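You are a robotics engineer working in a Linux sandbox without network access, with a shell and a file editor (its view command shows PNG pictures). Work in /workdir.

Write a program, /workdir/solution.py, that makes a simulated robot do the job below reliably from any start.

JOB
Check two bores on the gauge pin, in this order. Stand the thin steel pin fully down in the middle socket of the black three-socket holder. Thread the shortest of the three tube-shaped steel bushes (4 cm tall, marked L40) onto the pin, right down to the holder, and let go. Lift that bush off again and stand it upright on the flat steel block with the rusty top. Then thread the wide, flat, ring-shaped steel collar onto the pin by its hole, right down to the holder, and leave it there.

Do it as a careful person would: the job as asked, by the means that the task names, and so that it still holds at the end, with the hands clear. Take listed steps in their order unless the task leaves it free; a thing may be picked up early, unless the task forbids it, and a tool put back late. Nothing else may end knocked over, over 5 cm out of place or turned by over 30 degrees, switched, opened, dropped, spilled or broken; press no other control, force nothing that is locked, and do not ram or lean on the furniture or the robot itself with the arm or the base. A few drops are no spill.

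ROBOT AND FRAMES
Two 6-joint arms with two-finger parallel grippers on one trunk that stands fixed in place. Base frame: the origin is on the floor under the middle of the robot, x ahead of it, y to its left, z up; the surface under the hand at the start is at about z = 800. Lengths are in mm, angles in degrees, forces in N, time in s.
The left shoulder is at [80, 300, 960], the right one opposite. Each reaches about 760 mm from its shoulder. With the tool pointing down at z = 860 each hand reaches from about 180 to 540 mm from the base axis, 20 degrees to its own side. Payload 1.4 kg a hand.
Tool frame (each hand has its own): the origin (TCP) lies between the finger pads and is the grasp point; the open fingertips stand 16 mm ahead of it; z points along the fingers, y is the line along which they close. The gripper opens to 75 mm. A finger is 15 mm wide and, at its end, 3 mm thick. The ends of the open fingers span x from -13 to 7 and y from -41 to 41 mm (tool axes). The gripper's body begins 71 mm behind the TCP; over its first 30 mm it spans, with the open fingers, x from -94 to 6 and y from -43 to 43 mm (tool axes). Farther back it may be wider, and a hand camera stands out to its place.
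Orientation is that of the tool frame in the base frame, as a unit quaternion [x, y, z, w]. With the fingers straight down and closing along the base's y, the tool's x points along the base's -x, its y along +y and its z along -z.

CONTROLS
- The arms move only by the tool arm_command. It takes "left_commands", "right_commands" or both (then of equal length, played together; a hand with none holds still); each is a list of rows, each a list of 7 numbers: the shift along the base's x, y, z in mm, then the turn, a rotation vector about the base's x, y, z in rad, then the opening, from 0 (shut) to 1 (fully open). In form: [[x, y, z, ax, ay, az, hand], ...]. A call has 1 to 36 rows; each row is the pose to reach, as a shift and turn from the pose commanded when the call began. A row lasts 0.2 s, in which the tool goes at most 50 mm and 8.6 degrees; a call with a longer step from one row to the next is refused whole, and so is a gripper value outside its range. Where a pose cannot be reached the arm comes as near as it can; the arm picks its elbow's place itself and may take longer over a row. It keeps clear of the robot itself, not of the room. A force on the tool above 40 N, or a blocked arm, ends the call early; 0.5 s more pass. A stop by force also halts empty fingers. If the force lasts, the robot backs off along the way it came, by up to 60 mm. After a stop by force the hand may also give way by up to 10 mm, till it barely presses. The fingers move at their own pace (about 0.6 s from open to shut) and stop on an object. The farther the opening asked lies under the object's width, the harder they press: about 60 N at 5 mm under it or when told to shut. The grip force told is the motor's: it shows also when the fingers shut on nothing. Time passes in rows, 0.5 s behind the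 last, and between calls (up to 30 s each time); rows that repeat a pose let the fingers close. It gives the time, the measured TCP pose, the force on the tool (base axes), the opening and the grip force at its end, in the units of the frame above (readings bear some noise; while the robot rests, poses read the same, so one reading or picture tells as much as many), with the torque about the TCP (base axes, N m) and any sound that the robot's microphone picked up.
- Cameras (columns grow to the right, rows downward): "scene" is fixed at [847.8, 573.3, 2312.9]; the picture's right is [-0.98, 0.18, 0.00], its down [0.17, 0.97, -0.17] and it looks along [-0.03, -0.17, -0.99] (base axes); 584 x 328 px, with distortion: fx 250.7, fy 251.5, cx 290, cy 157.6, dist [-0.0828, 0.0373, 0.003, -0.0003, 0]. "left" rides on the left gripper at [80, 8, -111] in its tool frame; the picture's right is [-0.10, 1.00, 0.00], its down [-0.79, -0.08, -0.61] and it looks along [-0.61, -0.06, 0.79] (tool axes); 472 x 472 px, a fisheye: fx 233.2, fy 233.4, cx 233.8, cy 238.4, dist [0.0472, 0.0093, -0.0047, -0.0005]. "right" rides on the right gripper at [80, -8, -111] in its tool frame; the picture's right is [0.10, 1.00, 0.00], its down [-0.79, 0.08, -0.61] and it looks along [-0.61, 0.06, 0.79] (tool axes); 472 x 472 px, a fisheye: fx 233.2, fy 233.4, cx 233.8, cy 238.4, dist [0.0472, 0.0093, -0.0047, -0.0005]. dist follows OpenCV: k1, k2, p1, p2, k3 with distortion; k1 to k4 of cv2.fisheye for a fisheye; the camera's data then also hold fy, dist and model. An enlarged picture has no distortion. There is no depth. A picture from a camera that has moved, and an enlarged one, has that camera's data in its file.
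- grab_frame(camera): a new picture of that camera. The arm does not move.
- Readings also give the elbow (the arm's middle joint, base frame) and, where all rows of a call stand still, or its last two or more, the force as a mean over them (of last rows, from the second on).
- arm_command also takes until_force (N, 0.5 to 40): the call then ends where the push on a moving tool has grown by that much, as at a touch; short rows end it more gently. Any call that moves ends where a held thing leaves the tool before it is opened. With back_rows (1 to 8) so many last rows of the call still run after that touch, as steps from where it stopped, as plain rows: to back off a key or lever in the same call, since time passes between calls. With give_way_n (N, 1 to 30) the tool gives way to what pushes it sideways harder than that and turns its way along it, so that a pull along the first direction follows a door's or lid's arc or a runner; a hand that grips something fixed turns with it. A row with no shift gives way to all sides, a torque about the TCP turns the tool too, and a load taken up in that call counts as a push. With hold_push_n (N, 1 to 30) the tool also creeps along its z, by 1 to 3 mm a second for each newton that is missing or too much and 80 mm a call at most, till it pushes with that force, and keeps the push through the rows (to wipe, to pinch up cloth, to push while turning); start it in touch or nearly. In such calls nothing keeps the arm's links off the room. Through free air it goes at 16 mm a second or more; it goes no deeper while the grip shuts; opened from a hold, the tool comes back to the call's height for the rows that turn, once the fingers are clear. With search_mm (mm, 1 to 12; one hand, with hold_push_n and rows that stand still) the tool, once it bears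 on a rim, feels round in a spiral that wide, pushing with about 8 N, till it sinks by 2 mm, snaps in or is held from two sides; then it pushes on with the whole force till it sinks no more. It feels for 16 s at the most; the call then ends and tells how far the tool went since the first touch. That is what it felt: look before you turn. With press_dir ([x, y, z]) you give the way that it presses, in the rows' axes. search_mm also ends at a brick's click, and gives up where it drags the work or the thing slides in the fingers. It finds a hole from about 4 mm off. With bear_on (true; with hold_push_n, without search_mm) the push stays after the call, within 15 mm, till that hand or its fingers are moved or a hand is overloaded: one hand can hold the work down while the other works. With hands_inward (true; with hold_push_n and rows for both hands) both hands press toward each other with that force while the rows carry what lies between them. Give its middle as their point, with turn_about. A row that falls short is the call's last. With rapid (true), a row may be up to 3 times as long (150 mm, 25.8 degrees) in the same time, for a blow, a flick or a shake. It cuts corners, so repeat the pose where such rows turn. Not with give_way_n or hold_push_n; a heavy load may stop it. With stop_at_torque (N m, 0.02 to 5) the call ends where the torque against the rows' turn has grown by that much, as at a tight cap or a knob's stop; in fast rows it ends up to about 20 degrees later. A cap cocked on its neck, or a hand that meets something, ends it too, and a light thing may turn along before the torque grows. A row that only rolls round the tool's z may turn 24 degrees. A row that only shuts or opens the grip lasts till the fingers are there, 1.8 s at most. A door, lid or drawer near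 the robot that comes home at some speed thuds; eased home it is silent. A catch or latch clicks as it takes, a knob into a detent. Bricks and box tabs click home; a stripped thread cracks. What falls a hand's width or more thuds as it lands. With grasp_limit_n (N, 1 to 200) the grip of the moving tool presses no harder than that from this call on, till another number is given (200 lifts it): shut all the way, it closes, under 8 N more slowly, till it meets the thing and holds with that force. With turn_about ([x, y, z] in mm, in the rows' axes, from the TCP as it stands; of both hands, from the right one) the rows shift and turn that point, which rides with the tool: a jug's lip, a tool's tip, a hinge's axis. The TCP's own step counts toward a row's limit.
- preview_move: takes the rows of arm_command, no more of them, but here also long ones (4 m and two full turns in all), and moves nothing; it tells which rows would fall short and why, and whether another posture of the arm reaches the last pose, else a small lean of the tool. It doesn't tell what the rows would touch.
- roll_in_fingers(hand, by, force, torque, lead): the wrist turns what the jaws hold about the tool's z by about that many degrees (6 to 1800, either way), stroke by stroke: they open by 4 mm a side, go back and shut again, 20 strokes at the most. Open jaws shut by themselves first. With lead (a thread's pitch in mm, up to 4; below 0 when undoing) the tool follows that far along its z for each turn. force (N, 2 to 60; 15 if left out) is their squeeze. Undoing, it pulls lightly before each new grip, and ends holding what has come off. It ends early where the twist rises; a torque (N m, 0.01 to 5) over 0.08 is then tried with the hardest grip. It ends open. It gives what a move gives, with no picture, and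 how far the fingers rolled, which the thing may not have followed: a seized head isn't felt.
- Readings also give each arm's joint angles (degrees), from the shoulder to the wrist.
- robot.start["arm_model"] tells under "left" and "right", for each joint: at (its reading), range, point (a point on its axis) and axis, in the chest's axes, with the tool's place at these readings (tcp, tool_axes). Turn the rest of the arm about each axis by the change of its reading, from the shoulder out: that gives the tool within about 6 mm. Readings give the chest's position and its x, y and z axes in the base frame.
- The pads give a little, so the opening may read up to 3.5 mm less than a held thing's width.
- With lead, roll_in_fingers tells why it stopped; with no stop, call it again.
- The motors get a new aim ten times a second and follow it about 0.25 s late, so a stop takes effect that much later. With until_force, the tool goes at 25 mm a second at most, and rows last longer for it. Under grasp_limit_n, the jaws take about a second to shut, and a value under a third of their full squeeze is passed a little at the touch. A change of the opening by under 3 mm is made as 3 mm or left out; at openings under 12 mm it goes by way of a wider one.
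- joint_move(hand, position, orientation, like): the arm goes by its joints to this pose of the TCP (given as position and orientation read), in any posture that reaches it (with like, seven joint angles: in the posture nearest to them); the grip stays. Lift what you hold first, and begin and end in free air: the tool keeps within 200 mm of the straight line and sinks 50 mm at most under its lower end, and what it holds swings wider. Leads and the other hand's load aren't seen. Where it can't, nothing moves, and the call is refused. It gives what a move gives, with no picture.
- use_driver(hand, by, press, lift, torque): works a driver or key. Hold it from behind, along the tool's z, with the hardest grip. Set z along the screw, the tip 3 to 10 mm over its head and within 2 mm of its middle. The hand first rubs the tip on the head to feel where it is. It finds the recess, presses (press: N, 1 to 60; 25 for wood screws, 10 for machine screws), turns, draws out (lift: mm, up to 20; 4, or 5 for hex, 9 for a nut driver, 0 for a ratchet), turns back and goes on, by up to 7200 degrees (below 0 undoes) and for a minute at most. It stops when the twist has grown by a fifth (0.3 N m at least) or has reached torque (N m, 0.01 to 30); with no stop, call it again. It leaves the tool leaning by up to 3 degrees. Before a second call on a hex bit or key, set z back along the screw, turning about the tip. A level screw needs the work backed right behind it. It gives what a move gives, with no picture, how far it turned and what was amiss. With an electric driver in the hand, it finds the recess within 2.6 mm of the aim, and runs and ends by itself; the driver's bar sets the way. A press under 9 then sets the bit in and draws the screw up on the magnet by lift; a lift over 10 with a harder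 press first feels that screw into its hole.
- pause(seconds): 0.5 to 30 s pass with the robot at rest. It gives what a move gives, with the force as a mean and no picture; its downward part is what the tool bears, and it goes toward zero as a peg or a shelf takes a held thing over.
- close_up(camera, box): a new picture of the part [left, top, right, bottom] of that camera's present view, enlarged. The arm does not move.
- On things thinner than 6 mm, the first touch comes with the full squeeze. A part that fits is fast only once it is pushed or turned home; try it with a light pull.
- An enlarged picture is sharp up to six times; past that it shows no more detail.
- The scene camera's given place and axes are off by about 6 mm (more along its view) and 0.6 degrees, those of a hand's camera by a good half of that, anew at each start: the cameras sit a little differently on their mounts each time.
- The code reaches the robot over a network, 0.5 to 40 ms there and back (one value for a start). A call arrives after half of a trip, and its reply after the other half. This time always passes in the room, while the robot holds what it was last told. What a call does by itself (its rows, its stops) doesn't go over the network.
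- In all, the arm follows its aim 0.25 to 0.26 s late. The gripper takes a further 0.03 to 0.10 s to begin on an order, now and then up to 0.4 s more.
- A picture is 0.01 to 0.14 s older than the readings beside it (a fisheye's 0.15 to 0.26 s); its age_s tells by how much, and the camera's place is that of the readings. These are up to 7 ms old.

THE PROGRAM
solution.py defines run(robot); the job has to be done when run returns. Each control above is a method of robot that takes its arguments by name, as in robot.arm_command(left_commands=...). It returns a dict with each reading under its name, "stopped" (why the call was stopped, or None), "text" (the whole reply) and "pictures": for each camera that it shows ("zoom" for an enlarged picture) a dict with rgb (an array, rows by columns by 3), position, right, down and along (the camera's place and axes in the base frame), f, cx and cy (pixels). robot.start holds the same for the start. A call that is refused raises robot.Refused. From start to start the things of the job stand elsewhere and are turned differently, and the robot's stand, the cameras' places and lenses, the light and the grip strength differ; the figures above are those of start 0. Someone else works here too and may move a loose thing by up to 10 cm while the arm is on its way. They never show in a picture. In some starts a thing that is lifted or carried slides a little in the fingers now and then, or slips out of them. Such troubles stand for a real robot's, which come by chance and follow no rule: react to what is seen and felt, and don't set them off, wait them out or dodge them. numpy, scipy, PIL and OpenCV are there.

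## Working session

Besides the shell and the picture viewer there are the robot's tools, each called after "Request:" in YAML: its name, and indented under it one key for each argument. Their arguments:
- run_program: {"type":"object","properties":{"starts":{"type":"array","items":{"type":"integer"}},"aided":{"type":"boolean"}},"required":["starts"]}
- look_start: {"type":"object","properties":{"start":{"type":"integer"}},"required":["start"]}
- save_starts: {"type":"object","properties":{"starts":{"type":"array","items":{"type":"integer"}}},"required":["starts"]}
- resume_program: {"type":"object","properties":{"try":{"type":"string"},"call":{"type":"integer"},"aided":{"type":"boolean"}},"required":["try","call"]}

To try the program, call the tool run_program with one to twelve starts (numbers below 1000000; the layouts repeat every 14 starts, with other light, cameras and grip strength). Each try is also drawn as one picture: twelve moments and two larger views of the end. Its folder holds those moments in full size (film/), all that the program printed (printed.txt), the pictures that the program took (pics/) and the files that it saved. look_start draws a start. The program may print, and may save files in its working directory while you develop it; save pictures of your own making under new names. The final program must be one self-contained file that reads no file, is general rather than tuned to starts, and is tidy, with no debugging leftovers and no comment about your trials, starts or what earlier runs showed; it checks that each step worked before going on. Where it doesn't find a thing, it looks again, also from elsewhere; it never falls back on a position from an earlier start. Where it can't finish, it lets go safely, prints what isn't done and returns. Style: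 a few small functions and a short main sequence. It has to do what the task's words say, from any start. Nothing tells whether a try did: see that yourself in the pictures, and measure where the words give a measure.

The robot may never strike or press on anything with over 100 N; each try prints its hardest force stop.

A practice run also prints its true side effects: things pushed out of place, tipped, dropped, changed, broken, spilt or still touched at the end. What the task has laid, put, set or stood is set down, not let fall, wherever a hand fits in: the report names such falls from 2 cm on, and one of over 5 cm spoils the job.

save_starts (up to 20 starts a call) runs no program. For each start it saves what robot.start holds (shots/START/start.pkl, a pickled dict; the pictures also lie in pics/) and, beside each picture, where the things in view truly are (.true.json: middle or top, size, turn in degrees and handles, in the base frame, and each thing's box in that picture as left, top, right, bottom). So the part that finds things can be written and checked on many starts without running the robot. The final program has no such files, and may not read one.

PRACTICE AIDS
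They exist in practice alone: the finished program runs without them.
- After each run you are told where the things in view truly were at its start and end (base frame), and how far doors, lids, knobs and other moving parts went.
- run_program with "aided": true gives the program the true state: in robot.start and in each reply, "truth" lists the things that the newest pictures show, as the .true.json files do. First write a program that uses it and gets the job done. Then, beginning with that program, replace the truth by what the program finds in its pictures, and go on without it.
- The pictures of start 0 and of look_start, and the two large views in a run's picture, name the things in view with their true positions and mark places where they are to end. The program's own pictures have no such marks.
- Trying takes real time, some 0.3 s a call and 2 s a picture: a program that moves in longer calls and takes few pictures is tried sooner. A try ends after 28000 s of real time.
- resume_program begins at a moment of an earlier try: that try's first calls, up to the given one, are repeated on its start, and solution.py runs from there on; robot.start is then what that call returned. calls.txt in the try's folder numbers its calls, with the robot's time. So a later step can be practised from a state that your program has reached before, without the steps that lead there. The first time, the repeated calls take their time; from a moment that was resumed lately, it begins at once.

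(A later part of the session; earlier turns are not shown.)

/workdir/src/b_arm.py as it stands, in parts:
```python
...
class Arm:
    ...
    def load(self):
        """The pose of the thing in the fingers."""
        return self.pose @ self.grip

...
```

```bash
cd /workdir && cat src/a_vision.py
```

```text
"""Check two bores on the gauge pin.

Things are found by fitting their outlines to camera pictures. The arms are
soft and misread their pose, so every grasp and every placing is steered by
the hand's own camera, relative to the thing itself.
Poses are 4x4 matrices, lengths mm; a thing's origin is the middle of its foot.
"""
from itertools import cycle, product

import cv2
import numpy as np
from scipy.spatial.transform import Rotation

TABLE = 800.0
SAFE = TABLE + 95  # clears all that stands on the table
FOUND = 0.4  # share of an outline that must lie on edges
UP = np.array([0.0, 0.0, 1.0])
SPOTS = np.array([[x, y, TABLE] for x in range(280, 730, 15) for y in range(-405, 410, 15)])
inv, norm, normal = np.linalg.inv, np.linalg.norm, np.random.default_rng(0).normal


class Trouble(Exception):
    """A step did not go as planned."""


# ---------------------------------------------------------------- geometry

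def turn(vector):
    return Rotation.from_rotvec(vector).as_matrix()


def turn_between(start, end):
    return Rotation.from_matrix(end[:3, :3] @ start[:3, :3].T).as_rotvec()


def pose(position, rotation=np.eye(3)):
    result = np.eye(4)
    result[:3, :3], result[:3, 3] = rotation, position
    return result


def moved(start, shift, vector=(0, 0, 0)):
    return pose(start[:3, 3] + shift, turn(vector) @ start[:3, :3])


def swung(start, point, vector):
    """A pose turned about a point."""
    return pose(point + turn(vector) @ (start[:3, 3] - point), turn(vector) @ start[:3, :3])


def carry(frame, points):
    return np.asarray(points) @ frame[:3, :3].T + frame[:3, 3]


def upright(x, y, yaw=0.0, z=TABLE):
    return pose([x, y, z], turn(UP * yaw))


def lying(tube, x, y, yaw):
    """The pose of a tube on its side, x up, with its middle over a point of the table."""
    return upright(x, y, yaw, TABLE + tube.radius) @ pose([-tube.height / 2, 0, 0], np.diag([1, -1, 1])[::-1])


def reverse(tube, frame):
    """The pose in which a tube fills the same place with its ends swapped."""
    return frame @ pose(UP * tube.height, turn([np.pi, 0, 0]))


def lies(frame):
    return abs(frame[2, 2]) < 0.5


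def stands(frame):
    return frame[2, 2] > 0.5


def righted(frame, axis=UP):
    """A pose turned the shortest way till its z is along an axis."""
    return moved(frame, 0, Rotation.align_vectors([axis], [frame[:3, 2]])[0].as_rotvec())


def middle(shape, where):
    return carry(where, UP * shape.height / 2)


def yaw_of(frame, axis=0):
    return np.arctan2(frame[1, axis], frame[0, axis])


def settled(shape, frame):
    """The nearest pose in which a thing rests on the table."""
    if lies(frame):
        return lying(shape, *middle(shape, frame)[:2], yaw_of(frame, 2))
    return upright(*frame[:2, 3], yaw_of(frame))


def apart(a, b):
    return norm(a[:2, 3] - b[:2, 3])


# ------------------------------------------------------------------ shapes
# edges(eye) lists the outline seen from eye: a point and a direction per mm.
# tone is the colour of the top's patches against the table's, with its tolerance
# (logarithms of brightness, red over green, green over blue).

DARK = ((-1.0, 0.02, 0.0), (0.6, 0.08, 0.1))
RUSTY = ((-0.2, 0.2, 0.06), (0.6, 0.14, 0.1))
STEEL = ((-0.6, 0.03, 0.02), (1.5, 0.1, 0.1))
BRIGHT = ((-0.1, 0.0, 0.0), (0.7, 0.08, 0.1))


def arc(radius, z, first=0.0, last=2 * np.pi, x=0.0):
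    count = int((last - first) * radius) + 1
    angle = first + (last - first) * (np.arange(count) + 0.5) / count
    c, s, o = np.cos(angle), np.sin(angle), np.zeros(count)
    return np.c_[x + radius * c, radius * s, o + z, -s, c, o]


def line(start, end):
    span = np.subtract(end, start)
    count = int(norm(span)) + 1
    return np.c_[start + np.outer((np.arange(count) + 0.5) / count, span),
                 np.tile(span / norm(span), (count, 1))]


class Tube:
    """A chamfered cylinder, solid if its bore is 0."""
    grain, yaws, chamfer = 1.5, [0.0], 0.8

    def __init__(self, name, tone, radius, bore, height):
        self.name, self.tone = name, tone
        self.radius, self.bore, self.height = radius, bore, height
        self.patches = [(0, 0, height)]

    def edges(self, eye):
        r, h, c = self.radius, self.height, self.chamfer
        half = np.arccos(min(1, r / norm(eye[:2])))
        sides = np.arctan2(eye[1], eye[0]) + np.array([-half, half])
        parts = [arc(r, z, *sides) for z in (c, h - c)]
        parts += [line([x, y, 1], [x, y, h - 1])
                  for x, y in zip(r * np.cos(sides), r * np.sin(sides))]
        if not 0 < eye[2] < h:
            parts += [arc(rim, h * (eye[2] > 0)) for rim in (r - c, self.bore) if rim]
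        return np.vstack(parts)

    def side(self, eye):
        """A grid of points, 1 mm apart, on the side that faces eye."""
        facing = np.arctan2(eye[1], eye[0])
        return np.array([arc(self.radius, z, facing - 1, facing + 1)[:, :3]
                         for z in range(3, self.height - 2)])

    def distance(self, points):
        return np.maximum(norm(points[..., :2], axis=-1) - self.radius,
                          abs(points[..., 2] - self.height / 2) - self.height / 2)


class Box:
    """A cuboid with round holes (x, radius) in its top."""
    grain, yaws, bevel = 2.0, np.radians(np.arange(0, 180, 6)), 0.3

    def __init__(self, name, tone, length, width, height, holes=()):
        self.name, self.tone, self.height, self.holes = name, tone, height, holes
        self.half = np.array([length, width]) / 2
        self.radius = norm(self.half)
        self.patches = [(length / 3, 0, height), (-length / 3, 0, height)]

    def edges(self, eye):
        (a, b), h = self.half - self.bevel, self.height - self.bevel
        corners = [(a, b), (-a, b), (-a, -b), (a, -b), (a, b)]
        facing = [eye[1] > b, eye[0] < -a, eye[1] < -b, eye[0] > a]
        parts = [arc(radius, self.height, x=x) for x, radius in self.holes]
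        for i, (p, q) in enumerate(zip(corners, corners[1:])):
            parts.append(line([*p, h], [*q, h]))
            if facing[i]:
                parts.append(line([*p, 0], [*q, 0]))
            if facing[i] or facing[i - 1]:
                parts.append(line([*p, 0], [*p, h]))
        return np.vstack(parts)

    def distance(self, points):
        return np.maximum((abs(points[..., :2]) - self.half).max(-1),
                          points[..., 2] - self.height)


class Fingers:
    """The open fingers' outline as the hand's camera sees it, in tool axes."""
    grain, height = 0.7, 0
    knots = np.array([[6.5, 49.4, -23], [6.5, 44.45, -9.3], [6.5, 40.1, 16],
                      [6.5, 37.5, 16], [-6.5, 37.5, 16], [-30.4, 37.5, -17]])

    def edges(self, eye):
        return np.vstack([line(p, q)
                          for knots in (self.knots, self.knots * [1, -1, 1])
                          for p, q in zip(knots, knots[1:])])


HOLDER = Box("holder", DARK, 130, 44, 30, [(-40, 8.12), (0, 8.62), (40, 9.12)])
BLOCK = Box("block", RUSTY, 100, 60, 35)
PIN = Tube("pin", BRIGHT, 8.44, 0, 60)
COLLAR = Tube("collar", STEEL, 30, 18.8, 22)
BUSHES = [Tube(f"bush L{height}", STEEL, 20, 13.3, height) for height in (40, 50, 60)]
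BUSH, LONG_BUSH = BUSHES[0], BUSHES[-1]
STUB = Tube("stub's flange", STEEL, 37, 0, 12)
GRIP_HEIGHT = {PIN: 52, BUSH: 28, COLLAR: 21}


# ------------------------------------------------------------------ vision

def camera_pose(picture):
    axes = np.array([picture["right"], picture["down"], picture["along"]]).T
    return pose(picture["position"], Rotation.from_matrix(axes).as_matrix())


class View:
    """An undistorted picture, with the pose of the camera that took it."""

    def __init__(self, picture, camera):
        self.camera, self.eye, self.f = camera, camera[:3, 3], picture["f"]
        self.centre = np.array([picture["cx"], picture["cy"]])
        self.rgb = picture["rgb"].astype(np.float32)
        self.smooth = cv2.GaussianBlur(self.rgb, (0, 0), 0.7)
        steps = norm(np.diff(cv2.blur(self.smooth, (1, 7)), axis=1), axis=2)
        self.noise = 1.5 * np.median(steps) + 0.3

    def project(self, points):
        local = carry(inv(self.camera), points)
        return self.centre + self.f * local[..., :2] / np.maximum(local[..., 2:], 1)

    def zoom_at(self, where):
        """Pixels per mm at a pose."""
        return self.f / max(carry(inv(self.camera), where[:3, 3])[2], 50)

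    def outline(self, shape, where):
        """The outline's points, their pixels, and its normals in the picture."""
        edges = shape.edges(carry(inv(where), self.eye))
        points = carry(where, edges[:, :3])
        pixels = self.project(points)
        along = self.project(points + 0.1 * edges[:, 3:] @ where[:3, :3].T) - pixels
        length = norm(along, axis=1) + 1e-9
        spaced = np.diff(np.cumsum(length) // (0.1 * shape.grain * self.zoom_at(where)), prepend=-1) > 0
        return points[spaced], pixels[spaced], (along[:, ::-1] * [1, -1] / length[:, None])[spaced]

    def crossings(self, pixels, normals, reach):
        """Offsets and strengths (0 to 1) of the sharp edges along each normal."""
        steps = np.arange(-reach - 4, reach + 4.1, 0.5)
        across = pixels[:, None] + steps[:, None] * normals[:, None]
        along = normals[:, None, ::-1] * [-1, 1]
        colour = np.mean([cv2.remap(self.smooth, np.float32(across + k * along), None,
                                    cv2.INTER_LINEAR, borderMode=cv2.BORDER_REPLICATE)
                          for k in range(-3, 4)], axis=0)
        fine = norm(colour[:, 10:-6] - colour[:, 6:-10], axis=2) / 2
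        wide = norm(colour[:, 16:] - colour[:, :-16], axis=2) / 8
        a, b, c = fine[:, :-2], fine[:, 1:-1], fine[:, 2:]
        offsets = steps[9:-9] + np.clip((a - c) / np.minimum(a - 2 * b + c, -1e-6), -1, 1) / 4
        inside = ((pixels > 3) & (pixels < np.subtract(self.rgb.shape[1::-1], 4))).all(1)
        sharp = np.maximum(b - wide[:, 1:-1], 0) * (b >= a) * (b > c) * inside[:, None]
        return offsets, sharp ** 2 / (sharp ** 2 + self.noise ** 2)

    def fit(self, shape, guess, slack):
        """Pull a pose onto the edges; slack is its doubt (mm, degrees).

        Returns the share of the outline that lies on edges, and the pose.
        """
        prior = np.diag(np.repeat([slack[0], np.radians(slack[1])], 3) ** -2.0)
        where = guess
        for width in (1, 0.7, 0.5, 0.35, 0.25, 0.2):
            width = max(0.7, width * self.zoom_at(guess))
            points, pixels, normals = self.outline(shape, where)
            offsets, strength = self.crossings(pixels, normals, np.ceil(3 * width + 1))
            motions = [*np.eye(3), *(np.cross(e, points - where[:3, 3]) for e in np.eye(3))]
            slopes = np.array([((self.project(points + 1e-4 * m) - pixels) * normals).sum(1)
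                               for m in motions]).T / 1e-4
            gone = np.r_[where[:3, 3] - guess[:3, 3], turn_between(guess, where)]
            step = np.zeros(6)
            for _ in range(6):
                match = strength * np.exp(-0.5 * ((offsets - (slopes @ step)[:, None]) / width) ** 2)
                weight = match ** 2 / ((match ** 2).sum(1, keepdims=True) + 0.1) / (2 * width) ** 2
                step = np.linalg.solve(slopes.T * weight.sum(1) @ slopes + prior,
                                       slopes.T @ (weight * offsets).sum(1) - prior @ gone)
            where = moved(where, step[:3], step[3:])
        return match.max(1).mean(), where

    def directions(self, scale):
        """A scaled-down map of sharp edges, as cosine and sine of twice their angle."""
        small = cv2.resize(self.rgb, None, fx=scale, fy=scale, interpolation=cv2.INTER_AREA)
        (gx, gy), wide = ([cv2.Sobel(cv2.GaussianBlur(small, (0, 0), blur), -1, *axis) / 8
                           for axis in ((1, 0), (0, 1))] for blur in (0.8, 2.5))
        power = (gx * gx + gy * gy).sum(2) + 1e-6
        sharp = np.maximum(np.sqrt(power) - norm(np.dstack(wide), axis=2), 0) ** 2
        weight = sharp / (sharp + np.median(power) + 0.1) / power
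        return np.dstack([(gx * gx - gy * gy).sum(2) * weight, 2 * (gx * gy).sum(2) * weight])

    def seek(self, shape, guesses, reach):
        """Slide each guess across the picture by up to reach mm; best matches first."""
        scale = min(1, 1 / shape.grain / np.median([self.zoom_at(g) for g in guesses]))
        field, border = self.directions(scale), 400
        size = field.shape[1::-1]
        field = np.pad(field, ((border, border), (border, border), (0, 0)))
        matches = []
        for guess in guesses:
            _, pixels, normals = self.outline(shape, guess)
            cells = np.round((pixels + 0.5) * scale - 0.5).astype(int)
            room = int(reach * self.zoom_at(guess) * scale) + 1
            low, high = cells.min(0), cells.max(0) + 1
            if min(low) - room < -border or max(high - size) + room > border:
                continue
            stencil = np.zeros((*(high - low)[::-1], 2), np.float32)
            a, b = normals.T
            np.add.at(stencil, tuple((cells - low).T[::-1]), np.c_[a * a - b * b, 2 * a * b])
            (u0, v0), (u1, v1) = low + border - room, high + border + room
            scores = cv2.matchTemplate(field[v0:v1, u0:u1], stencil, cv2.TM_CCORR)
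            _, score, _, spot = cv2.minMaxLoc(scores)
            shift = self.camera[:3, :2] @ np.subtract(spot, room) / scale / self.zoom_at(guess)
            ray = guess[:3, 3] - self.eye
            matches.append((score / len(cells), swung(guess, self.eye, np.cross(ray, shift) / (ray @ ray))))
        return [where for _, where in sorted(matches, key=lambda m: -m[0])]

    def scatter(self, shape, poses, count, alike=3):
        """The first so many poses, with only a few at any one spot of the picture."""
        kept, spots = [], np.zeros((0, 2))
        for where in poses:
            spot = self.project([middle(shape, where)])
            if len(kept) < count and sum(norm(spots - spot, axis=1) < 12 * self.zoom_at(where)) < alike:
                kept, spots = kept + [where], np.r_[spots, spot]
        return kept

    def find(self, shape, guess, slack, reach, tries=40):
        """The best fit within reach mm of a guess, tried at many distances and tilts.

        Two further rounds go on from the best places so far.
        """
        ray = (guess[:3, 3] - self.eye) / norm(guess[:3, 3] - self.eye)
        fits, shifts, spread = [self.fit(shape, guess, slack)], [0], np.radians(slack[1])
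        for draws in normal(size=(3, tries, 4)):
            guesses = [moved(guess, shift + ray * draw[0] * slack[0], draw[1:] * spread)
                       for shift, draw in zip(cycle(shifts), draws)]
            starts = self.scatter(shape, self.seek(shape, guesses, reach), tries // 20)
            fits += [self.fit(shape, start, slack) for start in starts]
            fits.sort(key=lambda fit: (0.1 * norm((fit[1] - guess)[:3, 2]) / spread) ** 2 - fit[0])
            shifts, reach = [middle(shape, at) - middle(shape, guess) for _, at in fits[:3]], min(reach, 10)
        return fits[0]

    def sample(self, image, points):
        """An image's values at a grid of points, not a number outside of it."""
        return cv2.remap(image, np.float32(self.project(points)), None,
                         cv2.INTER_LINEAR, borderValue=(np.nan,) * 3)

    def ink(self, tube, where):
        """How much print there is on the lower and on the upper half of a tube's side.

        Print has thin dark strokes across the tube, while reflections run along it.
        """
        side = self.sample(self.smooth, carry(where, tube.side(carry(inv(where), self.eye))))
        grey = cv2.blur(np.log(np.nan_to_num(side).mean(2) + 1), (2, 1))
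        strokes = cv2.morphologyEx(grey, cv2.MORPH_BLACKHAT, np.ones((6, 1)))
        return [np.sqrt(np.mean(half ** 2)) + 0.003 for half in (strokes[3:16], strokes[-16:-3])]

    def suits(self, shape, patches):
        """How well (0 to 1) the colour at each point would suit a thing's top."""
        size = int(25 * self.zoom_at(pose(SPOTS.mean(0))))
        soft = np.log(cv2.blur(self.rgb, (size, size)) + 1)
        table, tops = (self.sample(soft, [points])[0] for points in (SPOTS, patches))
        red, green, blue = (tops - np.nanmedian(table, axis=0)).T
        misfit = (np.c_[green, red - green, green - blue] - shape.tone[0]) / shape.tone[1]
        return np.nan_to_num(np.exp(-0.5 * (misfit ** 4).sum(1)))

    def hunt(self, shape, guesses, slack):
        """Fits of a thing resting on the table, from guesses up to 35 mm off."""
        for guess in self.scatter(shape, self.seek(shape, guesses, 35), 30, 2) if guesses else []:
            ray, drop = guess[:3, 3] - self.eye, (settled(shape, guess) - guess)[2, 3]
            yield self.fit(shape, settled(shape, moved(guess, ray * drop / ray[2])), slack)

    def scan(self, shape, slack):
        """Places on the table where a thing of this shape may stand, with their scores."""
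        cells = coarse(SPOTS[self.suits(shape, SPOTS + UP * shape.height) > 0.5])
        guesses = [upright(x, y, yaw) for x, y in cells for yaw in shape.yaws]
        return [(quality * self.suits(shape, carry(where, shape.patches)).mean(), where)
                for quality, where in self.hunt(shape, guesses, slack)]

    def scan_fallen(self, tube, slack, before):
        """Places where a tube may have come to lie since an earlier view, with their scores.

        There the picture has changed, and its shading runs along the tube.
        """
        change = norm(self.smooth - before.smooth, axis=2)
        change = np.float32(change > 4 * np.median(change) + 2)
        cells = coarse(SPOTS[self.sample(cv2.blur(change, (15, 15)), [SPOTS + UP * tube.radius])[0] > 0.4])
        finds = []
        for yaws in np.radians(np.arange(0, 180, 7.5)).reshape(4, -1):
            guesses = [lying(tube, x, y, yaw) for x, y in cells for yaw in yaws]
            for quality, where in self.hunt(tube, guesses, slack):
                side = carry(where, tube.side(carry(inv(where), self.eye)))
                colour = self.sample(self.smooth, side)
                along, across = (np.mean(np.diff(colour, axis=axis) ** 2) for axis in (0, 1))
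                note("fallen", quality, across / along, self.sample(change, side).mean(), middle(tube, where).round(), np.degrees(yaw_of(where, 2)).round(), quiet=quality < 0.4)
                if quality > FOUND and across > 3.5 * along and self.sample(change, side).mean() > 0.5:
                    finds.append((quality + 0.2, where))
        return finds


def coarse(spots):
    return np.unique(np.round(spots[:, :2] / 50) * 50, axis=0)


def scene_view(robot):
    """The whole work area from the fixed camera, stitched from enlarged pictures."""
    whole = robot.start["pictures"]["scene"]
    camera, frame = camera_pose(whole), np.array(whole["rgb"].shape[1::-1])
    pixels = View(whole, camera).project(np.vstack([SPOTS, SPOTS + 70 * UP]))
    size = frame * np.clip(whole["f"] / 1500, 1 / 6, 1)
    low = np.clip(pixels.min(0) - 3, 0, frame - size)
    high = np.clip(pixels.max(0) + 3 - size, low, frame - size)
    columns, rows = map(np.linspace, low, high, np.ceil((high - low) / (size - 4)).astype(int) + 1)
    tiles = [zoom(robot, "scene", (u, v), (u, v) + size) for u in columns for v in rows]
    f = tiles[0]["f"]
    shifts = [-np.array([tile["cx"], tile["cy"]]) * f / tile["f"] for tile in tiles]
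    corner = np.min(shifts, axis=0)
    rgb = np.zeros((*(np.ptp(shifts, axis=0) + frame).astype(int)[::-1], 3), np.uint8)
    for tile, shift in zip(tiles, shifts):
        cv2.warpAffine(tile["rgb"], np.c_[np.eye(2) * f / tile["f"], shift - corner],
                       rgb.shape[1::-1], rgb, borderMode=cv2.BORDER_TRANSPARENT)
    return View({"rgb": rgb, "f": f, "cx": -corner[0], "cy": -corner[1]}, camera)


def zoom(robot, camera, low, high):
    box = [round(float(edge)) for edge in (*low, *high)]
    return robot.close_up(camera=camera, box=box)["pictures"]["zoom"]
```

```bash
cd /workdir && cat dev.py build.py ed.py lib.py tmp/wrapper.py tmp/wrapper_drop.py tmp/wrapper_res.py tmp/brief.sh tmp/show.py tmp/t25.py tmp/t64.py; ls runs | tail -30
```

```text
"""development harness: loads src/*.py into one namespace with a note() logger"""
import sys,time,pickle,glob,numpy as np,cv2
np.set_printoptions(precision=2, suppress=True, linewidth=200)
NS={}; SHOTS=[]; STATE={'n':0,'clock':0}
def fmt(a): return '%.2f'%a if isinstance(a,(float,np.floating)) else str(a)
def note(*a,quiet=False,view=None,fits=(),diff=None,diffs=()):
    if quiet: return
    out=[fmt(x) for x in a]
    for w,s in list(diffs)+([diff] if diff else []):
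        out.append('d%s r%s'%((s[:3,3]-w[:3,3]).round(1),np.degrees(NS['turn_between'](w,s)).round(1)))
    if view is not None:
        im=view.rgb.astype(np.uint8).copy()
        for sh,w in fits:
            for u,v in view.outline(sh,w)[1]:
                if abs(u)+abs(v)<1e4: cv2.circle(im,(int(u*8),int(v*8)),6,(0,255,0),-1,cv2.LINE_AA,3)
        cv2.putText(im,'%d %s'%(STATE['n'],' '.join(out[:3]))[:40],(4,14),0,.5,(255,255,0)); cv2.imwrite('v%03d.jpg'%STATE['n'],im[:,:,::-1])
        SHOTS.append((STATE['n'],view.rgb.astype(np.uint8),view.camera,view.f,view.centre,[(sh.name,w) for sh,w in fits],[w for w,_ in list(diffs)+([diff] if diff else [])]))
    print('[%d %.0fs]'%(STATE['n'],STATE['clock']),*out,file=open('notes.txt','a'))
def load(extra=''):
    src=''.join(open(f).read() for f in sorted(glob.glob('/workdir/src/[a-z]_*.py')))+extra
    NS.clear(); NS['note']=note; exec(compile(src,'job','exec'),NS); return NS
class Rec:
    def __init__(s,robot):
        s.r=robot; s.start=robot.start; s.log=[('start',{},robot.start)]; s.Refused=robot.Refused; STATE['n']=0; SHOTS.clear()
    def __getattr__(s,n):
        f=getattr(s.r,n)
        def g(**k):
            t=time.time(); r=f(**k); STATE[n]=STATE.get(n,0)+time.time()-t; STATE['n']+=1; STATE['clock']=r.get('clock',STATE['clock'])
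            s.log.append((n,k,{a:b for a,b in r.items() if a!='pictures' or k.get('camera')=='scene'})); return r
        return g
    def save(s):
        pickle.dump(s.log,open('log.pkl','wb')); pickle.dump(SHOTS,open('shots.pkl','wb'))
def shots(run): return {s[0]:s for s in pickle.load(open(glob.glob(f'/workdir/runs/{run}*/shots.pkl')[0],'rb'))}
def toview(s): return NS['View']({'rgb':s[1],'f':s[3],'cx':s[4][0],'cy':s[4][1]},s[2])
def shape(name): return next(v for v in [*NS.values(),*NS['BUSHES']] if getattr(v,'name',None)==name)
def crop(v,fits,centre,half,k):
    u,w=v.project(np.array(centre)).astype(int); P=np.pad(v.rgb.astype(np.uint8),((half*2,)*2,(half*2,)*2,(0,0)))
    im=cv2.resize(P[w+half:w+3*half,u+half:u+3*half],None,fx=k,fy=k,interpolation=cv2.INTER_CUBIC)
    for sh,O in fits:
        for a,b in (v.outline(sh,O)[1]-[u-half,w-half]+.5)*k-.5: cv2.circle(im,(int(a*8),int(b*8)),8,(0,255,0),-1,cv2.LINE_AA,3)
    return im
"""concatenate src/ into a self-contained solution.py without the note() calls"""
import glob,ast
src=''.join(open(f).read() for f in sorted(glob.glob('/workdir/src/[a-z]_*.py')))
lines=[l for l in src.split('\n') if not l.strip().startswith('note(')]
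out='\n'.join(lines); ast.parse(out); assert 'note(' not in out
open('/workdir/solution.py','w').write(out); print(len(lines),'lines; longest',max(map(len,lines)))
def edit(f,*pairs):
    s=open(f).read()
    for a,b in pairs:
        assert a in s,a
        s=s.replace(a,b)
    open(f,'w').write(s)
import numpy as np, cv2, pickle, json
from scipy.spatial.transform import Rotation as Rot
np.set_printoptions(precision=2, suppress=True, linewidth=160)
def pose(R=np.eye(3), p=(0,0,0)):
    T=np.eye(4); T[:3,:3]=R; T[:3,3]=p; return T
def rot(v): return Rot.from_rotvec(v).as_matrix()
def rv(R): return Rot.from_matrix(R[:3,:3]).as_rotvec()
inv=np.linalg.inv
def tool(yaw,pitch):
    return rot([0,0,np.radians(yaw)])@rot([0,np.radians(180-pitch),0])
class Kin:
    def __init__(s,start,hand):
        m=start['arm_model'][hand]; k=[0,1,3,4,5,6]
        s.at=np.radians(m['at'])[k]; s.rng=np.radians(m['range'])[k]
        c=np.array(start['chest position'])
        s.pt=np.array(m['point'])[k]+c; s.ax=np.array(m['axis'])[k]
        s.T=pose(Rot.from_matrix(np.array(m['tool_axes']).T).as_matrix(),np.array(m['tcp'])+c)
    def fk(s,q):
        T=np.eye(4); A=[];P=[]
        for a,p,d in zip(s.ax,s.pt,q-s.at):
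            A.append(T[:3,:3]@a);P.append(T[:3,:3]@p+T[:3,3])
            R=cv2.Rodrigues(a*d)[0]; T=T@pose(R,p-R@p)
        return T@s.T,np.array(A),np.array(P)
    def ik(s,G,q=None):
        q=s.at.copy() if q is None else q.copy()
        for i in range(60):
            T,A,P=s.fk(q)
            e=np.r_[G[:3,3]-T[:3,3],200*cv2.Rodrigues(G[:3,:3]@T[:3,:3].T)[0].ravel()]
            if np.linalg.norm(e)<.3: break
            J=np.vstack([np.cross(A,T[:3,3]-P).T,200*A.T])
            d=np.linalg.solve(J.T@J+100*np.eye(6),J.T@e)
            q=np.clip(q+d*min(1,.4/abs(d).max()),*s.rng.T)
        return q,np.linalg.norm(e)
class Rec:
    def __init__(s,robot):
        s.r=robot; s.start=robot.start; s.log=[('start',{},robot.start)]; s.Refused=robot.Refused
    def __getattr__(s,n):
        f=getattr(s.r,n)
        def g(**k):
            r=f(**k); s.log.append((n,k,r)); return r
        return g
    def save(s):
        pickle.dump(s.log,open('log.pkl','wb'))
class Arm:
    def __init__(s,robot,hand):
        s.r=robot; s.h=hand; s.last=robot.start; s.open=1.
    @property
    def T(s): return pose(Rot.from_quat(s.last[s.h+'_orientation']).as_matrix(),s.last[s.h+'_position'])
    def by(s,d,w=(0,0,0),step=40,hold=0,**k):
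        d=np.array(d,float);w=np.array(w,float)
        n=max(1,int(np.ceil(max(np.linalg.norm(d)/step,np.linalg.norm(w)/.12))))
        rows=[[*(d*i/n),*(w*i/n),s.open] for i in range(1,n+1)]; rows+=[rows[-1]]*hold
        s.last=s.r.arm_command(**{s.h+'_commands':[[float(x) for x in r] for r in rows]},**k); return s.last
    def to(s,G,**k):
        T=s.T; return s.by(G[:3,3]-T[:3,3],rv(G[:3,:3]@T[:3,:3].T),**k)
    def zoom(s,u,v,w):
        return s.r.close_up(camera=s.h,box=[int(u-w),int(v-w),int(u+w),int(v+w)])['pictures']['zoom']
def load(run,n):
    import glob
    f=glob.glob(f'{run}/pics/{n:03d}_*.json')[0]
    p={k:(np.array(v) if isinstance(v,list) else v) for k,v in json.load(open(f)).items()}
    p['rgb']=cv2.imread(f[:-4]+'png')[:,:,::-1].copy(); return p
def sheet(ims,cols,name='tmp/a.png',scale=1):
    h=max(i.shape[0] for i in ims);w=max(i.shape[1] for i in ims)
    ims=[np.pad(i,((0,h-i.shape[0]),(0,w-i.shape[1]),(0,0))) for i in ims]
    while len(ims)%cols: ims.append(ims[0]*0)
    o=np.vstack([np.hstack(ims[j:j+cols]) for j in range(0,len(ims),cols)])
    if scale!=1: o=cv2.resize(o,None,fx=scale,fy=scale,interpolation=cv2.INTER_AREA if scale<1 else cv2.INTER_CUBIC)
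    cv2.imwrite(name,o[:,:,::-1])

def getlog(run):
    import glob
    return pickle.load(open(glob.glob(f'/workdir/runs/{run}*/log.pkl')[0] if not str(run).startswith('runs') else run+'/log.pkl','rb'))
def pic(log,n): return list(log[n][2]['pictures'].values())[0]
def truth(i):
    d={}
    for c in ['scene','left','right']:
        for t in json.load(open(f'/workdir/shots/{i%14}/pics/000_{c}.true.json'))['things']:
            n=t['name']
            if n=='steel bush': n+=str(int(t['size'][2]))
            d[n]=t
    return d
def camT(p): return pose(Rot.from_matrix(np.array([p['right'],p['down'],p['along']]).T).as_matrix(),p['position'])
def stitch(ps):
    f=ps[0]['f']
    lo=np.min([[-p['cx']/p['f'],-p['cy']/p['f']] for p in ps],0)*f
    hi=np.max([[(p['rgb'].shape[1]-p['cx'])/p['f'],(p['rgb'].shape[0]-p['cy'])/p['f']] for p in ps],0)*f
    W,H=(hi-lo).astype(int); out=np.zeros((H,W,3),np.uint8)
    for p in ps:
        k=f/p['f']
        M=np.array([[k,0,-lo[0]-k*p['cx']],[0,k,-lo[1]-k*p['cy']]])
        cv2.warpAffine(p['rgb'],M,(int(W),int(H)),out,flags=cv2.INTER_LINEAR,borderMode=cv2.BORDER_TRANSPARENT)
    return dict(ps[0],rgb=out,f=f,cx=-lo[0],cy=-lo[1])
import sys; sys.path.insert(0,'/workdir')
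import dev,time
NS=dev.load()
def run(robot):
    R=dev.Rec(robot); t=time.time()
    try: NS['run'](R)
    finally: R.save(); print(round(time.time()-t),dev.STATE['n'])
import sys; sys.path.insert(0,'/workdir')
import dev,time,numpy as np
NS=dev.load()
real=NS['put']; todo=[]
def put(bench,arm,base,height):
    if arm.held in todo:
        todo.remove(arm.held)
        rng=np.random.default_rng(int(abs(arm.read('position')[0])*10))
        v=arm.pose[:3,1]*-0.35+np.cross(arm.pose[:3,1],[0,0,1])*rng.uniform(-.5,.5)
        if arm.held is NS['BUSH']: v=v/np.linalg.norm(v)*1.2
        arm.follow(NS['moved'](arm.pose,[0,0,-45 if arm.held is NS['PIN'] else -15],v)); arm.jaws(75); arm.rest()
        raise NS['Trouble']('test drop')
    real(bench,arm,base,height)
NS['put']=put
def run(robot):
    todo[:]=[NS['PIN'],NS['BUSH']]; NS['STEPS'][2:]=[]
    R=dev.Rec(robot); t=time.time()
    try: NS['run'](R)
    finally: R.save(); print(round(time.time()-t),dev.STATE['n'])
import sys; sys.path.insert(0,'/workdir'); sys.path.insert(0,'/workdir/tmp')
import dev,time,resume,numpy as np
NS=dev.load()
CASES={75:('033_start75',76,(471,229),(456,-27)),91:('033_start91',76,(555,142),(584,-115)),67:('030_start67',149,(448,149),(489,-189))}
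def run(robot):
    key=int(open('/workdir/tmp/case.txt').read()); run,first,pin,bush=CASES[key]
    R,b=resume.setup(robot,run,NS,first); t=time.time(); before=b.before
    b.seats[NS['PIN']]=(NS['HOLDER'],6); b.vacant={NS['PIN']:NS['upright'](*pin),NS['BUSH']:NS['upright'](*bush)}
    b.misses=[(NS['BUSH'],NS['upright'](*p)) for p in {75:[(577,-258),(611,-171)],91:[(615,-260),(650,-180)],67:[(605,-325),(640,-245)]}[key]]*4
    def act(b,*a):
        b.before=before; NS['transfer'](b,*a)
    try:
        print(NS['persist'](b,act,*NS['STEPS'][1][1:])); NS['persist'](b,NS['finish'])
    finally: R.save(); print(round(time.time()-t),dev.STATE['n'])
#!/bin/bash
# brief notes of a run between two call numbers
awk -v a=${2:-0} -v b=${3:-9999} '{n=substr($1,2)+0; if(n>=a&&n<=b) print}' runs/$1*/notes.txt | grep -v -E "\] (fallen|lower|dip|sink|total|rise|aside)" | sed -E "s/'(holder|block|collar|bush L40)': \[[-0-9., ]*\],? ?//g; s/\"stub's flange\": \[[-0-9., ]*\],? ?//; s/\} \[\[.*/}/; s/ +/ /g; s/; the commanded.*//" | cut -c1-120
import sys,glob,os; sys.path.insert(0,'/workdir')
from lib import *
d=sorted(glob.glob(f'runs/{sys.argv[1]}*'))[-1]
fs=sorted(glob.glob(d+'/v*.jpg'))
if sys.argv[2:]: fs=[f for f in fs if os.path.basename(f)[1:4].lstrip('0') in sys.argv[2:]]
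ims=[cv2.imread(f)[:,:,::-1] for f in fs]; ims=[i for i in ims if i.shape[1]<600 or len(ims)<3]
sheet(ims,min(4,len(ims)),'tmp/a.png',0.75)
import sys,pickle; sys.path.insert(0,'/workdir')
import dev,lib,time
globals().update(dev.load())
class R: start=pickle.load(open('shots/0/start.pkl','rb'))
names={HOLDER:'pin holder',BLOCK:'flat steel block',PIN:'gauge pin',COLLAR:'steel collar',BUSH:'steel bush40',STUB:'flanged stub'}
def bench(i):
    T=lib.truth(i); b=Bench(R)
    b.places={s:upright(*T[n]['centre'][:2],np.radians(T[n]['yaw'])) for s,n in names.items() if n in T}
    b.others=[(BUSHES[-1],upright(*T[n]['centre'][:2])) for n in ('steel bush50','steel bush60')]
    return b
if __name__=='__main__':
  for i in range(14):
    b=bench(i); out=[]; t=time.time()
    for _,s,base,h in STEPS:
        tg=moved(b.where(base),UP*h); _,arm,grip=b.plan(s,b.where(s),tg)
        c1,g1=b.best_pose(arm,s,b.where(s),grip); c2,g2=b.best_pose(arm,s,tg,leaned(s,grip,tg))
        out.append('%s p%2.0f %4.1f %4.1f y%4.0f%4.0f'%(arm.side[0],np.degrees(np.arccos(-grip[2,2])),c1,c2,np.degrees(yaw_of(g1)+np.pi*2)%360-180,np.degrees(yaw_of(g2)+np.pi*2)%360-180))
        b.forget(s); b.seats[s]=(base,h)
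    print('%2d'%i,' | '.join(out),round(time.time()-t))
import pickle,glob,numpy as np,re,os,sys
from scipy.spatial.transform import Rotation as R
np.set_printoptions(precision=0,suppress=True)
al=[]
for d in sorted(glob.glob('/workdir/runs/03[0349]_start*')):
    log=pickle.load(open(d+'/log.pkl','rb')); aim={s:np.array(log[0][2][s+'_position']) for s in ('left','right')}; big=[]
    rot={s:R.from_quat(log[0][2][s+'_orientation']) for s in aim}
    for i,(name,a,r) in enumerate(log):
        for s in aim:
            if name=='arm_command' and s+'_commands' in a:
                aim[s]=aim[s]+a[s+'_commands'][-1][:3]; rot[s]=R.from_rotvec(a[s+'_commands'][-1][3:6])*rot[s]
                if r['stopped']: aim[s]=np.array(r[s+'_position']); rot[s]=R.from_quat(r[s+'_orientation'])
                sl=aim[s]-r[s+'_position']; tw=np.degrees((rot[s]*R.from_quat(r[s+'_orientation']).inv()).magnitude()); al.append((np.linalg.norm(sl),tw))
                if np.linalg.norm(sl)>35: big.append('%d:%s%.0f'%(i,str(sl).replace('.','').replace('  ',' '),tw))
    if big: print(d[-11:],len(big),*big[:3],'...',*big[-2:])
print(np.percentile(al,[50,80,90,95,99],axis=0).T)
030_start69
030_start70
030_start71
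030_start72
030_start73
031_start67
031_start70
031_start72
031_start73
033_start74
033_start75
033_start76
033_start77
033_start78
033_start79
033_start87
033_start91
034_start67
034_start75
034_start91
035_start75
036_start75
037_start91
038_start67
039_start22
039_start26
039_start28
039_start3
039_start4
039_start43
```

```bash
cd /workdir && cat > tmp/t65.py <<'E'
import pickle,glob,numpy as np,re,os,sys
from scipy.spatial.transform import Rotation as R
np.set_printoptions(precision=0,suppress=True)
for d in sorted(glob.glob('/workdir/runs/'+sys.argv[1]+'_start*')):
    log=pickle.load(open(d+'/log.pkl','rb')); aim={s:np.array(log[0][2][s+'_position']) for s in ('left','right')}; al=[]
    rot={s:R.from_quat(log[0][2][s+'_orientation']) for s in aim}
    for i,(name,a,r) in enumerate(log):
        for s in aim:
            if name=='arm_command' and s+'_commands' in a:
                aim[s]=aim[s]+a[s+'_commands'][-1][:3]; rot[s]=R.from_rotvec(a[s+'_commands'][-1][3:6])*rot[s]
                if r['stopped']:
                    print('   ',i,r['stopped']); aim[s]=np.array(r[s+'_position']); rot[s]=R.from_quat(r[s+'_orientation'])
                sl=aim[s]-r[s+'_position']; tw=np.degrees((rot[s]*R.from_quat(r[s+'_orientation']).inv()).magnitude()); al.append((np.linalg.norm(sl),tw,i))
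    al=np.array(al); print(d[-11:],'mm',np.percentile(al[:,0],[50,90,100]),'at',al[al[:,0].argmax(),2],'deg',np.percentile(al[:,1],[50,90,100]),'at',al[al[:,1].argmax(),2])
E
python tmp/t65.py '03[034]'; python - <<'E'
import pickle,glob
log=pickle.load(open(glob.glob('/workdir/runs/039_start3/log.pkl')[0],'rb'))
n=0
for i,(name,a,r) in enumerate(log):
    if name=='arm_command' and ('reach' in r['text'] or 'short' in r['text']):
        print(i,r['text'][:900]); n+=1
        if n>1: break
print(log[3][2]['text'])
E
```

```text
030_start66 mm [ 5. 15. 76.] at 187.0 deg [ 1.  3. 12.] at 187.0
    176 stopped in row 11 (right hand): the held thing left the tool; the commanded pose is now the measured one
    203 stopped in row 7 (right hand): the held thing left the tool; the commanded pose is now the measured one
    358 stopped in row 10 (right hand): the held thing left the tool; the commanded pose is now the measured one
030_start67 mm [  7. 150. 163.] at 311.0 deg [ 1. 14. 18.] at 311.0
030_start68 mm [ 5. 14. 22.] at 221.0 deg [1. 3. 3.] at 221.0
030_start69 mm [ 6. 22. 34.] at 150.0 deg [1. 4. 5.] at 150.0
    212 stopped in row 7 (left hand): the held thing left the tool; the commanded pose is now the measured one
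030_start70 mm [ 6. 15. 32.] at 264.0 deg [1. 3. 4.] at 264.0
030_start71 mm [ 6. 20. 33.] at 151.0 deg [1. 3. 5.] at 161.0
030_start72 mm [ 5. 11. 27.] at 101.0 deg [1. 2. 4.] at 101.0
030_start73 mm [ 3.  7. 11.] at 28.0 deg [0. 1. 2.] at 33.0
033_start74 mm [ 5. 12. 27.] at 180.0 deg [1. 2. 4.] at 180.0
    97 stopped in row 11 (right hand): the held thing left the tool; the commanded pose is now the measured one
033_start75 mm [ 4. 39. 43.] at 197.0 deg [1. 3. 4.] at 197.0
    190 stopped in row 10 (right hand): the held thing left the tool; the commanded pose is now the measured one
033_start76 mm [ 6. 21. 36.] at 148.0 deg [1. 4. 6.] at 148.0
033_start77 mm [ 7. 18. 30.] at 169.0 deg [1. 3. 5.] at 170.0
033_start78 mm [ 6. 16. 33.] at 106.0 deg [1. 3. 6.] at 161.0
    151 stopped in row 3 (left hand): the held thing left the tool; the commanded pose is now the measured one
    189 stopped in row 3 (left hand): the held thing left the tool; the commanded pose is now the measured one
033_start79 mm [ 6. 17. 23.] at 98.0 deg [1. 3. 4.] at 287.0
033_start87 mm [ 7. 19. 34.] at 132.0 deg [1. 3. 5.] at 145.0
    130 stopped in row 11 (right hand): the held thing left the tool; the commanded pose is now the measured one
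    161 stopped in row 11 (right hand): the held thing left the tool; the commanded pose is now the measured one
033_start91 mm [ 6. 15. 31.] at 296.0 deg [1. 2. 5.] at 296.0
034_start67 mm [ 5. 14. 25.] at 149.0 deg [1. 3. 4.] at 148.0
    27 stopped in row 7 (left hand): the held thing left the tool; the commanded pose is now the measured one
    225 stopped in row 9 (right hand): the held thing left the tool; the commanded pose is now the measured one
034_start75 mm [ 5. 10. 22.] at 121.0 deg [1. 2. 3.] at 130.0
034_start91 mm [ 6. 18. 31.] at 185.0 deg [1. 3. 5.] at 184.0
168 clock: 220.2
left_position: [225.0, 408.0, 967.3]
left_orientation: [-0.273, 0.962, -0.008, 0.011]
left_force: [1.3, 0.9, 0.5]
left_torque: [-0.01, -0.03, 0.02]
left_gripper_width: 40.8
left_finger_force: 0.0
left_joint angles: [-33.8, -7.4, 0.0, 114.3, 72.3, 88.8, -2.1]
left_elbow: [48.1, 291.9, 1222.0]
right_position: [648.4, -30.4, 826.6]
right_orientation: [-0.204, 0.92, 0.058, 0.331]
right_force: [-2.6, -2.0, 0.0]
right_torque: [0.06, -0.05, 0.0]
right_gripper_width: 64.0
right_finger_force: 0.1
right_joint angles: [25.1, 78.7, 0.0, 18.4, 43.7, 91.6, -0.6]
right_elbow: [312.9, -182.0, 1012.1]
right hand out of reach, approached as far as the arm can: row 2 (row 2: the arm is stretched; short by 3.0 mm and 1.0 degrees)
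right joints allow a turn about the tool's z of: [30.0, -30.0]
chest position: [-0.1, -0.1, 960.2]
chest axes: [[1.0, 0.0, 0.0], [0.0, 1.0, 0.0], [0.0, 0.0, 1.0]]
169 clock: 220.9
left_position: [224.9, 408.0, 967.3]
left_orientation: [-0.273, 0.962, -0.008, 0.011]
left_force: [1.4, 0.4, 0.6]
left_torque: [0.04, -0.03, 0.03]
left_gripper_width: 40.8
left_finger_force: 0.0
left_joint angles: [-33.8, -7.4, 0.0, 114.3, 72.3, 88.8, -2.1]
left_elbow: [48.1, 291.9, 1222.0]
right_position: [648.4, -30.4, 826.7]
right_orientation: [-0.204, 0.92, 0.058, 0.331]
right_force: [-4.2, -0.9, 0.8]
right_torque: [0.06, -0.03, -0.01]
right_gripper_width: 64.0
right_finger_force: 0.0
right_joint angles: [25.1, 78.7, 0.0, 18.4, 43.7, 91.6, -0.6]
right_elbow: [312.9, -182.0, 1012.1]
right hand out of reach, approached as far as the arm can: row 1 (row 1: the arm is stretched; short by 4.0 mm and 1.0 degrees)
right joints allow a turn about the tool's z of: [30.0, -30.0]
chest position: [-0.1, -0.1, 960.2]
chest axes: [[1.0, 0.0, 0.0], [0.0, 1.0, 0.0], [0.0, 0.0, 1.0]]
2.13 times; it has an f, cx and cy of its own
```

```bash
cd /workdir && cat > tmp/t66.py <<'E'
import pickle,glob,numpy as np,re,os,sys
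from scipy.spatial.transform import Rotation as R
np.set_printoptions(precision=0,suppress=True)
d=glob.glob('/workdir/runs/'+sys.argv[1])[0]; lo,hi=int(sys.argv[2]),int(sys.argv[3])
notes={}
for l in open(d+'/notes.txt'):
    m=re.match(r'\[(\d+) \d+s\] (\S+)',l)
    if m: notes.setdefault(int(m[1]),[]).append(m[2])
log=pickle.load(open(d+'/log.pkl','rb')); aim={s:np.array(log[0][2][s+'_position']) for s in ('left','right')}
rot={s:R.from_quat(log[0][2][s+'_orientation']) for s in aim}
for i,(name,a,r) in enumerate(log):
    for s in aim:
        if name=='arm_command' and s+'_commands' in a:
            aim[s]=aim[s]+a[s+'_commands'][-1][:3]; rot[s]=R.from_rotvec(a[s+'_commands'][-1][3:6])*rot[s]
            if r['stopped']: aim[s]=np.array(r[s+'_position']); rot[s]=R.from_quat(r[s+'_orientation'])
            sl=aim[s]-r[s+'_position']; tw=np.degrees((rot[s]*R.from_quat(r[s+'_orientation']).inv()).as_rotvec())
            if lo<=i<=hi: print(i,s[0],np.array(r[s+'_position']),'cmd',np.array(a[s+'_commands'][-1][:3]),'sl',sl,tw,'F',np.array(r[s+'_force']),*notes.get(i,[])[-1:],*notes.get(i+1,[])[-1:])
E
python tmp/t66.py 033_start76 95 165 | sed -E 's/\. / /g; s/\.\]/]/g; s/ +/ /g'
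```

```text
95 r [596 -35 828] cmd [0 0 0] sl [-0 1 2] [0 0 1] F [ 4 3 -0] width
96 r [587 -39 894] cmd [ 0 0 95] sl [ 9 5 30] [ 2 -4 0] F [-1 -0 -5] grip
98 r [430 93 930] cmd [-158 134 29] sl [ 7 7 22] [ 3 -3 1] F [ 7 8 -1]
103 r [427 90 921] cmd [ -4 -4 -10] sl [ 7 7 21] [ 3 -3 0] F [ 5 3 -2] lower
105 r [426 90 914] cmd [ -2 0 -10] sl [ 5 7 19] [ 3 -3 0] F [ 3 2 -3] lower
107 r [424 89 906] cmd [ -1 0 -10] sl [ 7 8 17] [ 2 -3 0] F [ 3 3 -2] lower
109 r [425 90 904] cmd [ 0 1 -9] sl [ 6 7 10] [ 2 -2 0] F [ 0 0 -1] lower
111 r [425 90 898] cmd [-0 -0 -8] sl [6 7 8] [ 2 -2 0] F [1 2 0] lower
113 r [421 85 880] cmd [-2 -3 -0] sl [ 8 9 26] [ 4 -3 0] F [ 4 4 -3] lower
115 r [426 90 881] cmd [ 3 3 -12] sl [ 6 7 13] [ 3 -2 0] F [ 2 2 -0] lower
117 r [422 87 869] cmd [ -1 -2 -12] sl [ 8 9 13] [ 2 -2 0] F [-2 -1 -2] lower
119 r [425 89 862] cmd [ 2 1 -12] sl [7 7 8] [ 2 -2 0] F [ 1 -0 -0] lower
121 r [427 91 859] cmd [ -0 -2 -10] sl [4 3 1] [ 1 -1 0] F [-1 -0 3] lower
123 r [428 92 860] cmd [ 0 0 -4] sl [ 4 2 -3] [ 0 -1 0] F [-0 -1 3]
124 r [428 93 860] cmd [0 0 0] sl [ 4 2 -3] [ 0 -1 0] F [-0 1 0]
125 r [430 94 897] cmd [ 0 0 52] sl [ 1 0 11] [ 1 -1 -0] F [-0 1 -3] seat
127 l [218 426 955] cmd [-1 2 -7] sl [-1 -0 -1] [0 0 0] F [2 2 2]
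129 r [ 220 -379 972] cmd [-210 -474 64] sl [ 2 -1 1] [-0 -0 0] F [1 0 0]
134 r [431 89 914] cmd [210 472 -60] sl [ 1 3 -1] [ 0 -0 1] F [-4 -5 -0]
137 r [430 97 906] cmd [ -4 4 -14] sl [-2 -0 -8] [-1 0 0] F [-0 -0 2]
138 r [428 94 899] cmd [-3 -4 -7] sl [-2 -1 -7] [-1 0 -0] F [ 1 -0 2] look
140 r [428 95 860] cmd [ 0 1 -39] sl [-2 -1 -8] [-0 0 0] F [-2 -4 2] grasp
142 r [429 95 861] cmd [0 0 0] sl [-3 -1 -8] [-1 0 0] F [-0 -1 2] width rise
143 r [429 96 861] cmd [0 0 4] sl [-3 -2 -4] [-1 0 0] F [-0 -1 1] rise rise
144 r [429 94 861] cmd [ 0 -0 9] sl [-3 -1 4] [-0 0 -0] F [-2 -2 -2] rise rise
145 r [424 90 863] cmd [ 0 1 14] sl [ 3 5 17] [ 2 -2 -0] F [-1 -0 -4] rise rise
146 r [424 90 873] cmd [ 5 6 20] sl [ 8 10 27] [ 3 -3 -0] F [ 2 1 -5] rise rise
147 r [428 94 888] cmd [ 6 5 18] sl [ 9 11 30] [ 4 -3 0] F [ 0 -1 -5] rise rise
148 r [430 95 896] cmd [ 1 1 11] sl [ 9 12 32] [ 4 -4 0] F [ 0 -0 -5] rise
149 r [433 98 929] cmd [ 0 0 29] sl [ 6 8 28] [ 3 -3 0] F [ 4 3 -4] grip
151 r [536 39 940] cmd [104 -62 -4] sl [ 7 6 14] [ 2 -2 -0] F [-6 -5 -4]
156 r [541 38 932] cmd [ 6 -3 -10] sl [ 8 4 12] [ 1 -3 0] F [-9 -5 -4] lower
158 r [541 34 907] cmd [ 1 -4 -10] sl [ 9 4 27] [ 3 -4 0] F [ 5 4 -2] lower
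160 r [542 33 897] cmd [ 1 -0 -10] sl [ 9 4 26] [ 2 -4 0] F [ 5 4 -2] lower
162 r [542 34 900] cmd [ 1 1 -10] sl [ 9 5 14] [ 2 -2 0] F [-5 -3 -2] lower
164 r [543 35 892] cmd [ -1 0 -10] sl [ 8 4 11] [ 2 -3 -0] F [-1 0 -0] lower
```

```bash
cd /workdir && cat > tmp/t67.py <<'E'
import pickle,glob,numpy as np,re,os,sys
from scipy.spatial.transform import Rotation as R
np.set_printoptions(precision=0,suppress=True)
for d in sorted(glob.glob('/workdir/runs/'+sys.argv[1]+'_start*')):
    log=pickle.load(open(d+'/log.pkl','rb')); aim={s:np.array(log[0][2][s+'_position']) for s in ('left','right')}; al={0:[],1:[]}
    rot={s:R.from_quat(log[0][2][s+'_orientation']) for s in aim}
    for i,(name,a,r) in enumerate(log):
        for s in aim:
            if name=='arm_command' and s+'_commands' in a:
                aim[s]=aim[s]+a[s+'_commands'][-1][:3]; rot[s]=R.from_rotvec(a[s+'_commands'][-1][3:6])*rot[s]
                if r['stopped']: aim[s]=np.array(r[s+'_position']); rot[s]=R.from_quat(r[s+'_orientation'])
                sl=aim[s]-r[s+'_position']; tw=(rot[s]*R.from_quat(r[s+'_orientation']).inv()).magnitude()
                al[int(a[s+'_commands'][-1][6]==0)].append((np.hypot(np.linalg.norm(sl),200*tw),i))
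    print(d[-11:],*[(np.percentile(np.array(v)[:,0],[50,90,100]),max(v)[1]) for v in al.values()])
E
python tmp/t67.py '03[034]' | sed 's/array//g'
```

```text
030_start66 (([ 3.,  8., 13.]), 211) (([10., 25., 87.]), 187)
030_start67 (([  5., 155., 164.]), 339) (([ 17., 162., 175.]), 311)
030_start68 (([ 4.,  8., 13.]), 185) (([ 9., 22., 25.]), 221)
030_start69 (([ 5.,  8., 15.]), 176) (([12., 32., 39.]), 150)
030_start70 (([ 6., 10., 13.]), 215) (([ 9., 22., 36.]), 264)
030_start71 (([ 5.,  8., 14.]), 179) (([13., 27., 37.]), 151)
030_start72 (([ 4.,  8., 11.]), 181) (([ 8., 19., 30.]), 101)
030_start73 (([ 2.,  5., 13.]), 28) (([ 6.,  8., 11.]), 33)
033_start74 (([ 4.,  7., 15.]), 206) (([ 8., 22., 31.]), 180)
033_start75 (([ 4., 41., 45.]), 197) (([ 5., 12., 14.]), 58)
033_start76 (([ 6.,  9., 13.]), 172) (([13., 32., 40.]), 148)
033_start77 (([ 5.,  9., 13.]), 199) (([13., 26., 34.]), 169)
033_start78 (([ 5.,  9., 13.]), 188) (([13., 29., 38.]), 161)
033_start79 (([ 5.,  8., 11.]), 123) (([11., 24., 26.]), 98)
033_start87 (([ 6., 10., 16.]), 217) (([13., 28., 37.]), 143)
033_start91 (([ 6., 10., 20.]), 209) (([ 9., 22., 35.]), 296)
034_start67 (([ 4.,  7., 11.]), 176) (([ 8., 19., 29.]), 149)
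034_start75 (([ 5.,  8., 12.]), 150) (([ 6., 19., 24.]), 121)
034_start91 (([ 5.,  9., 14.]), 100) (([14., 24., 35.]), 185)
```

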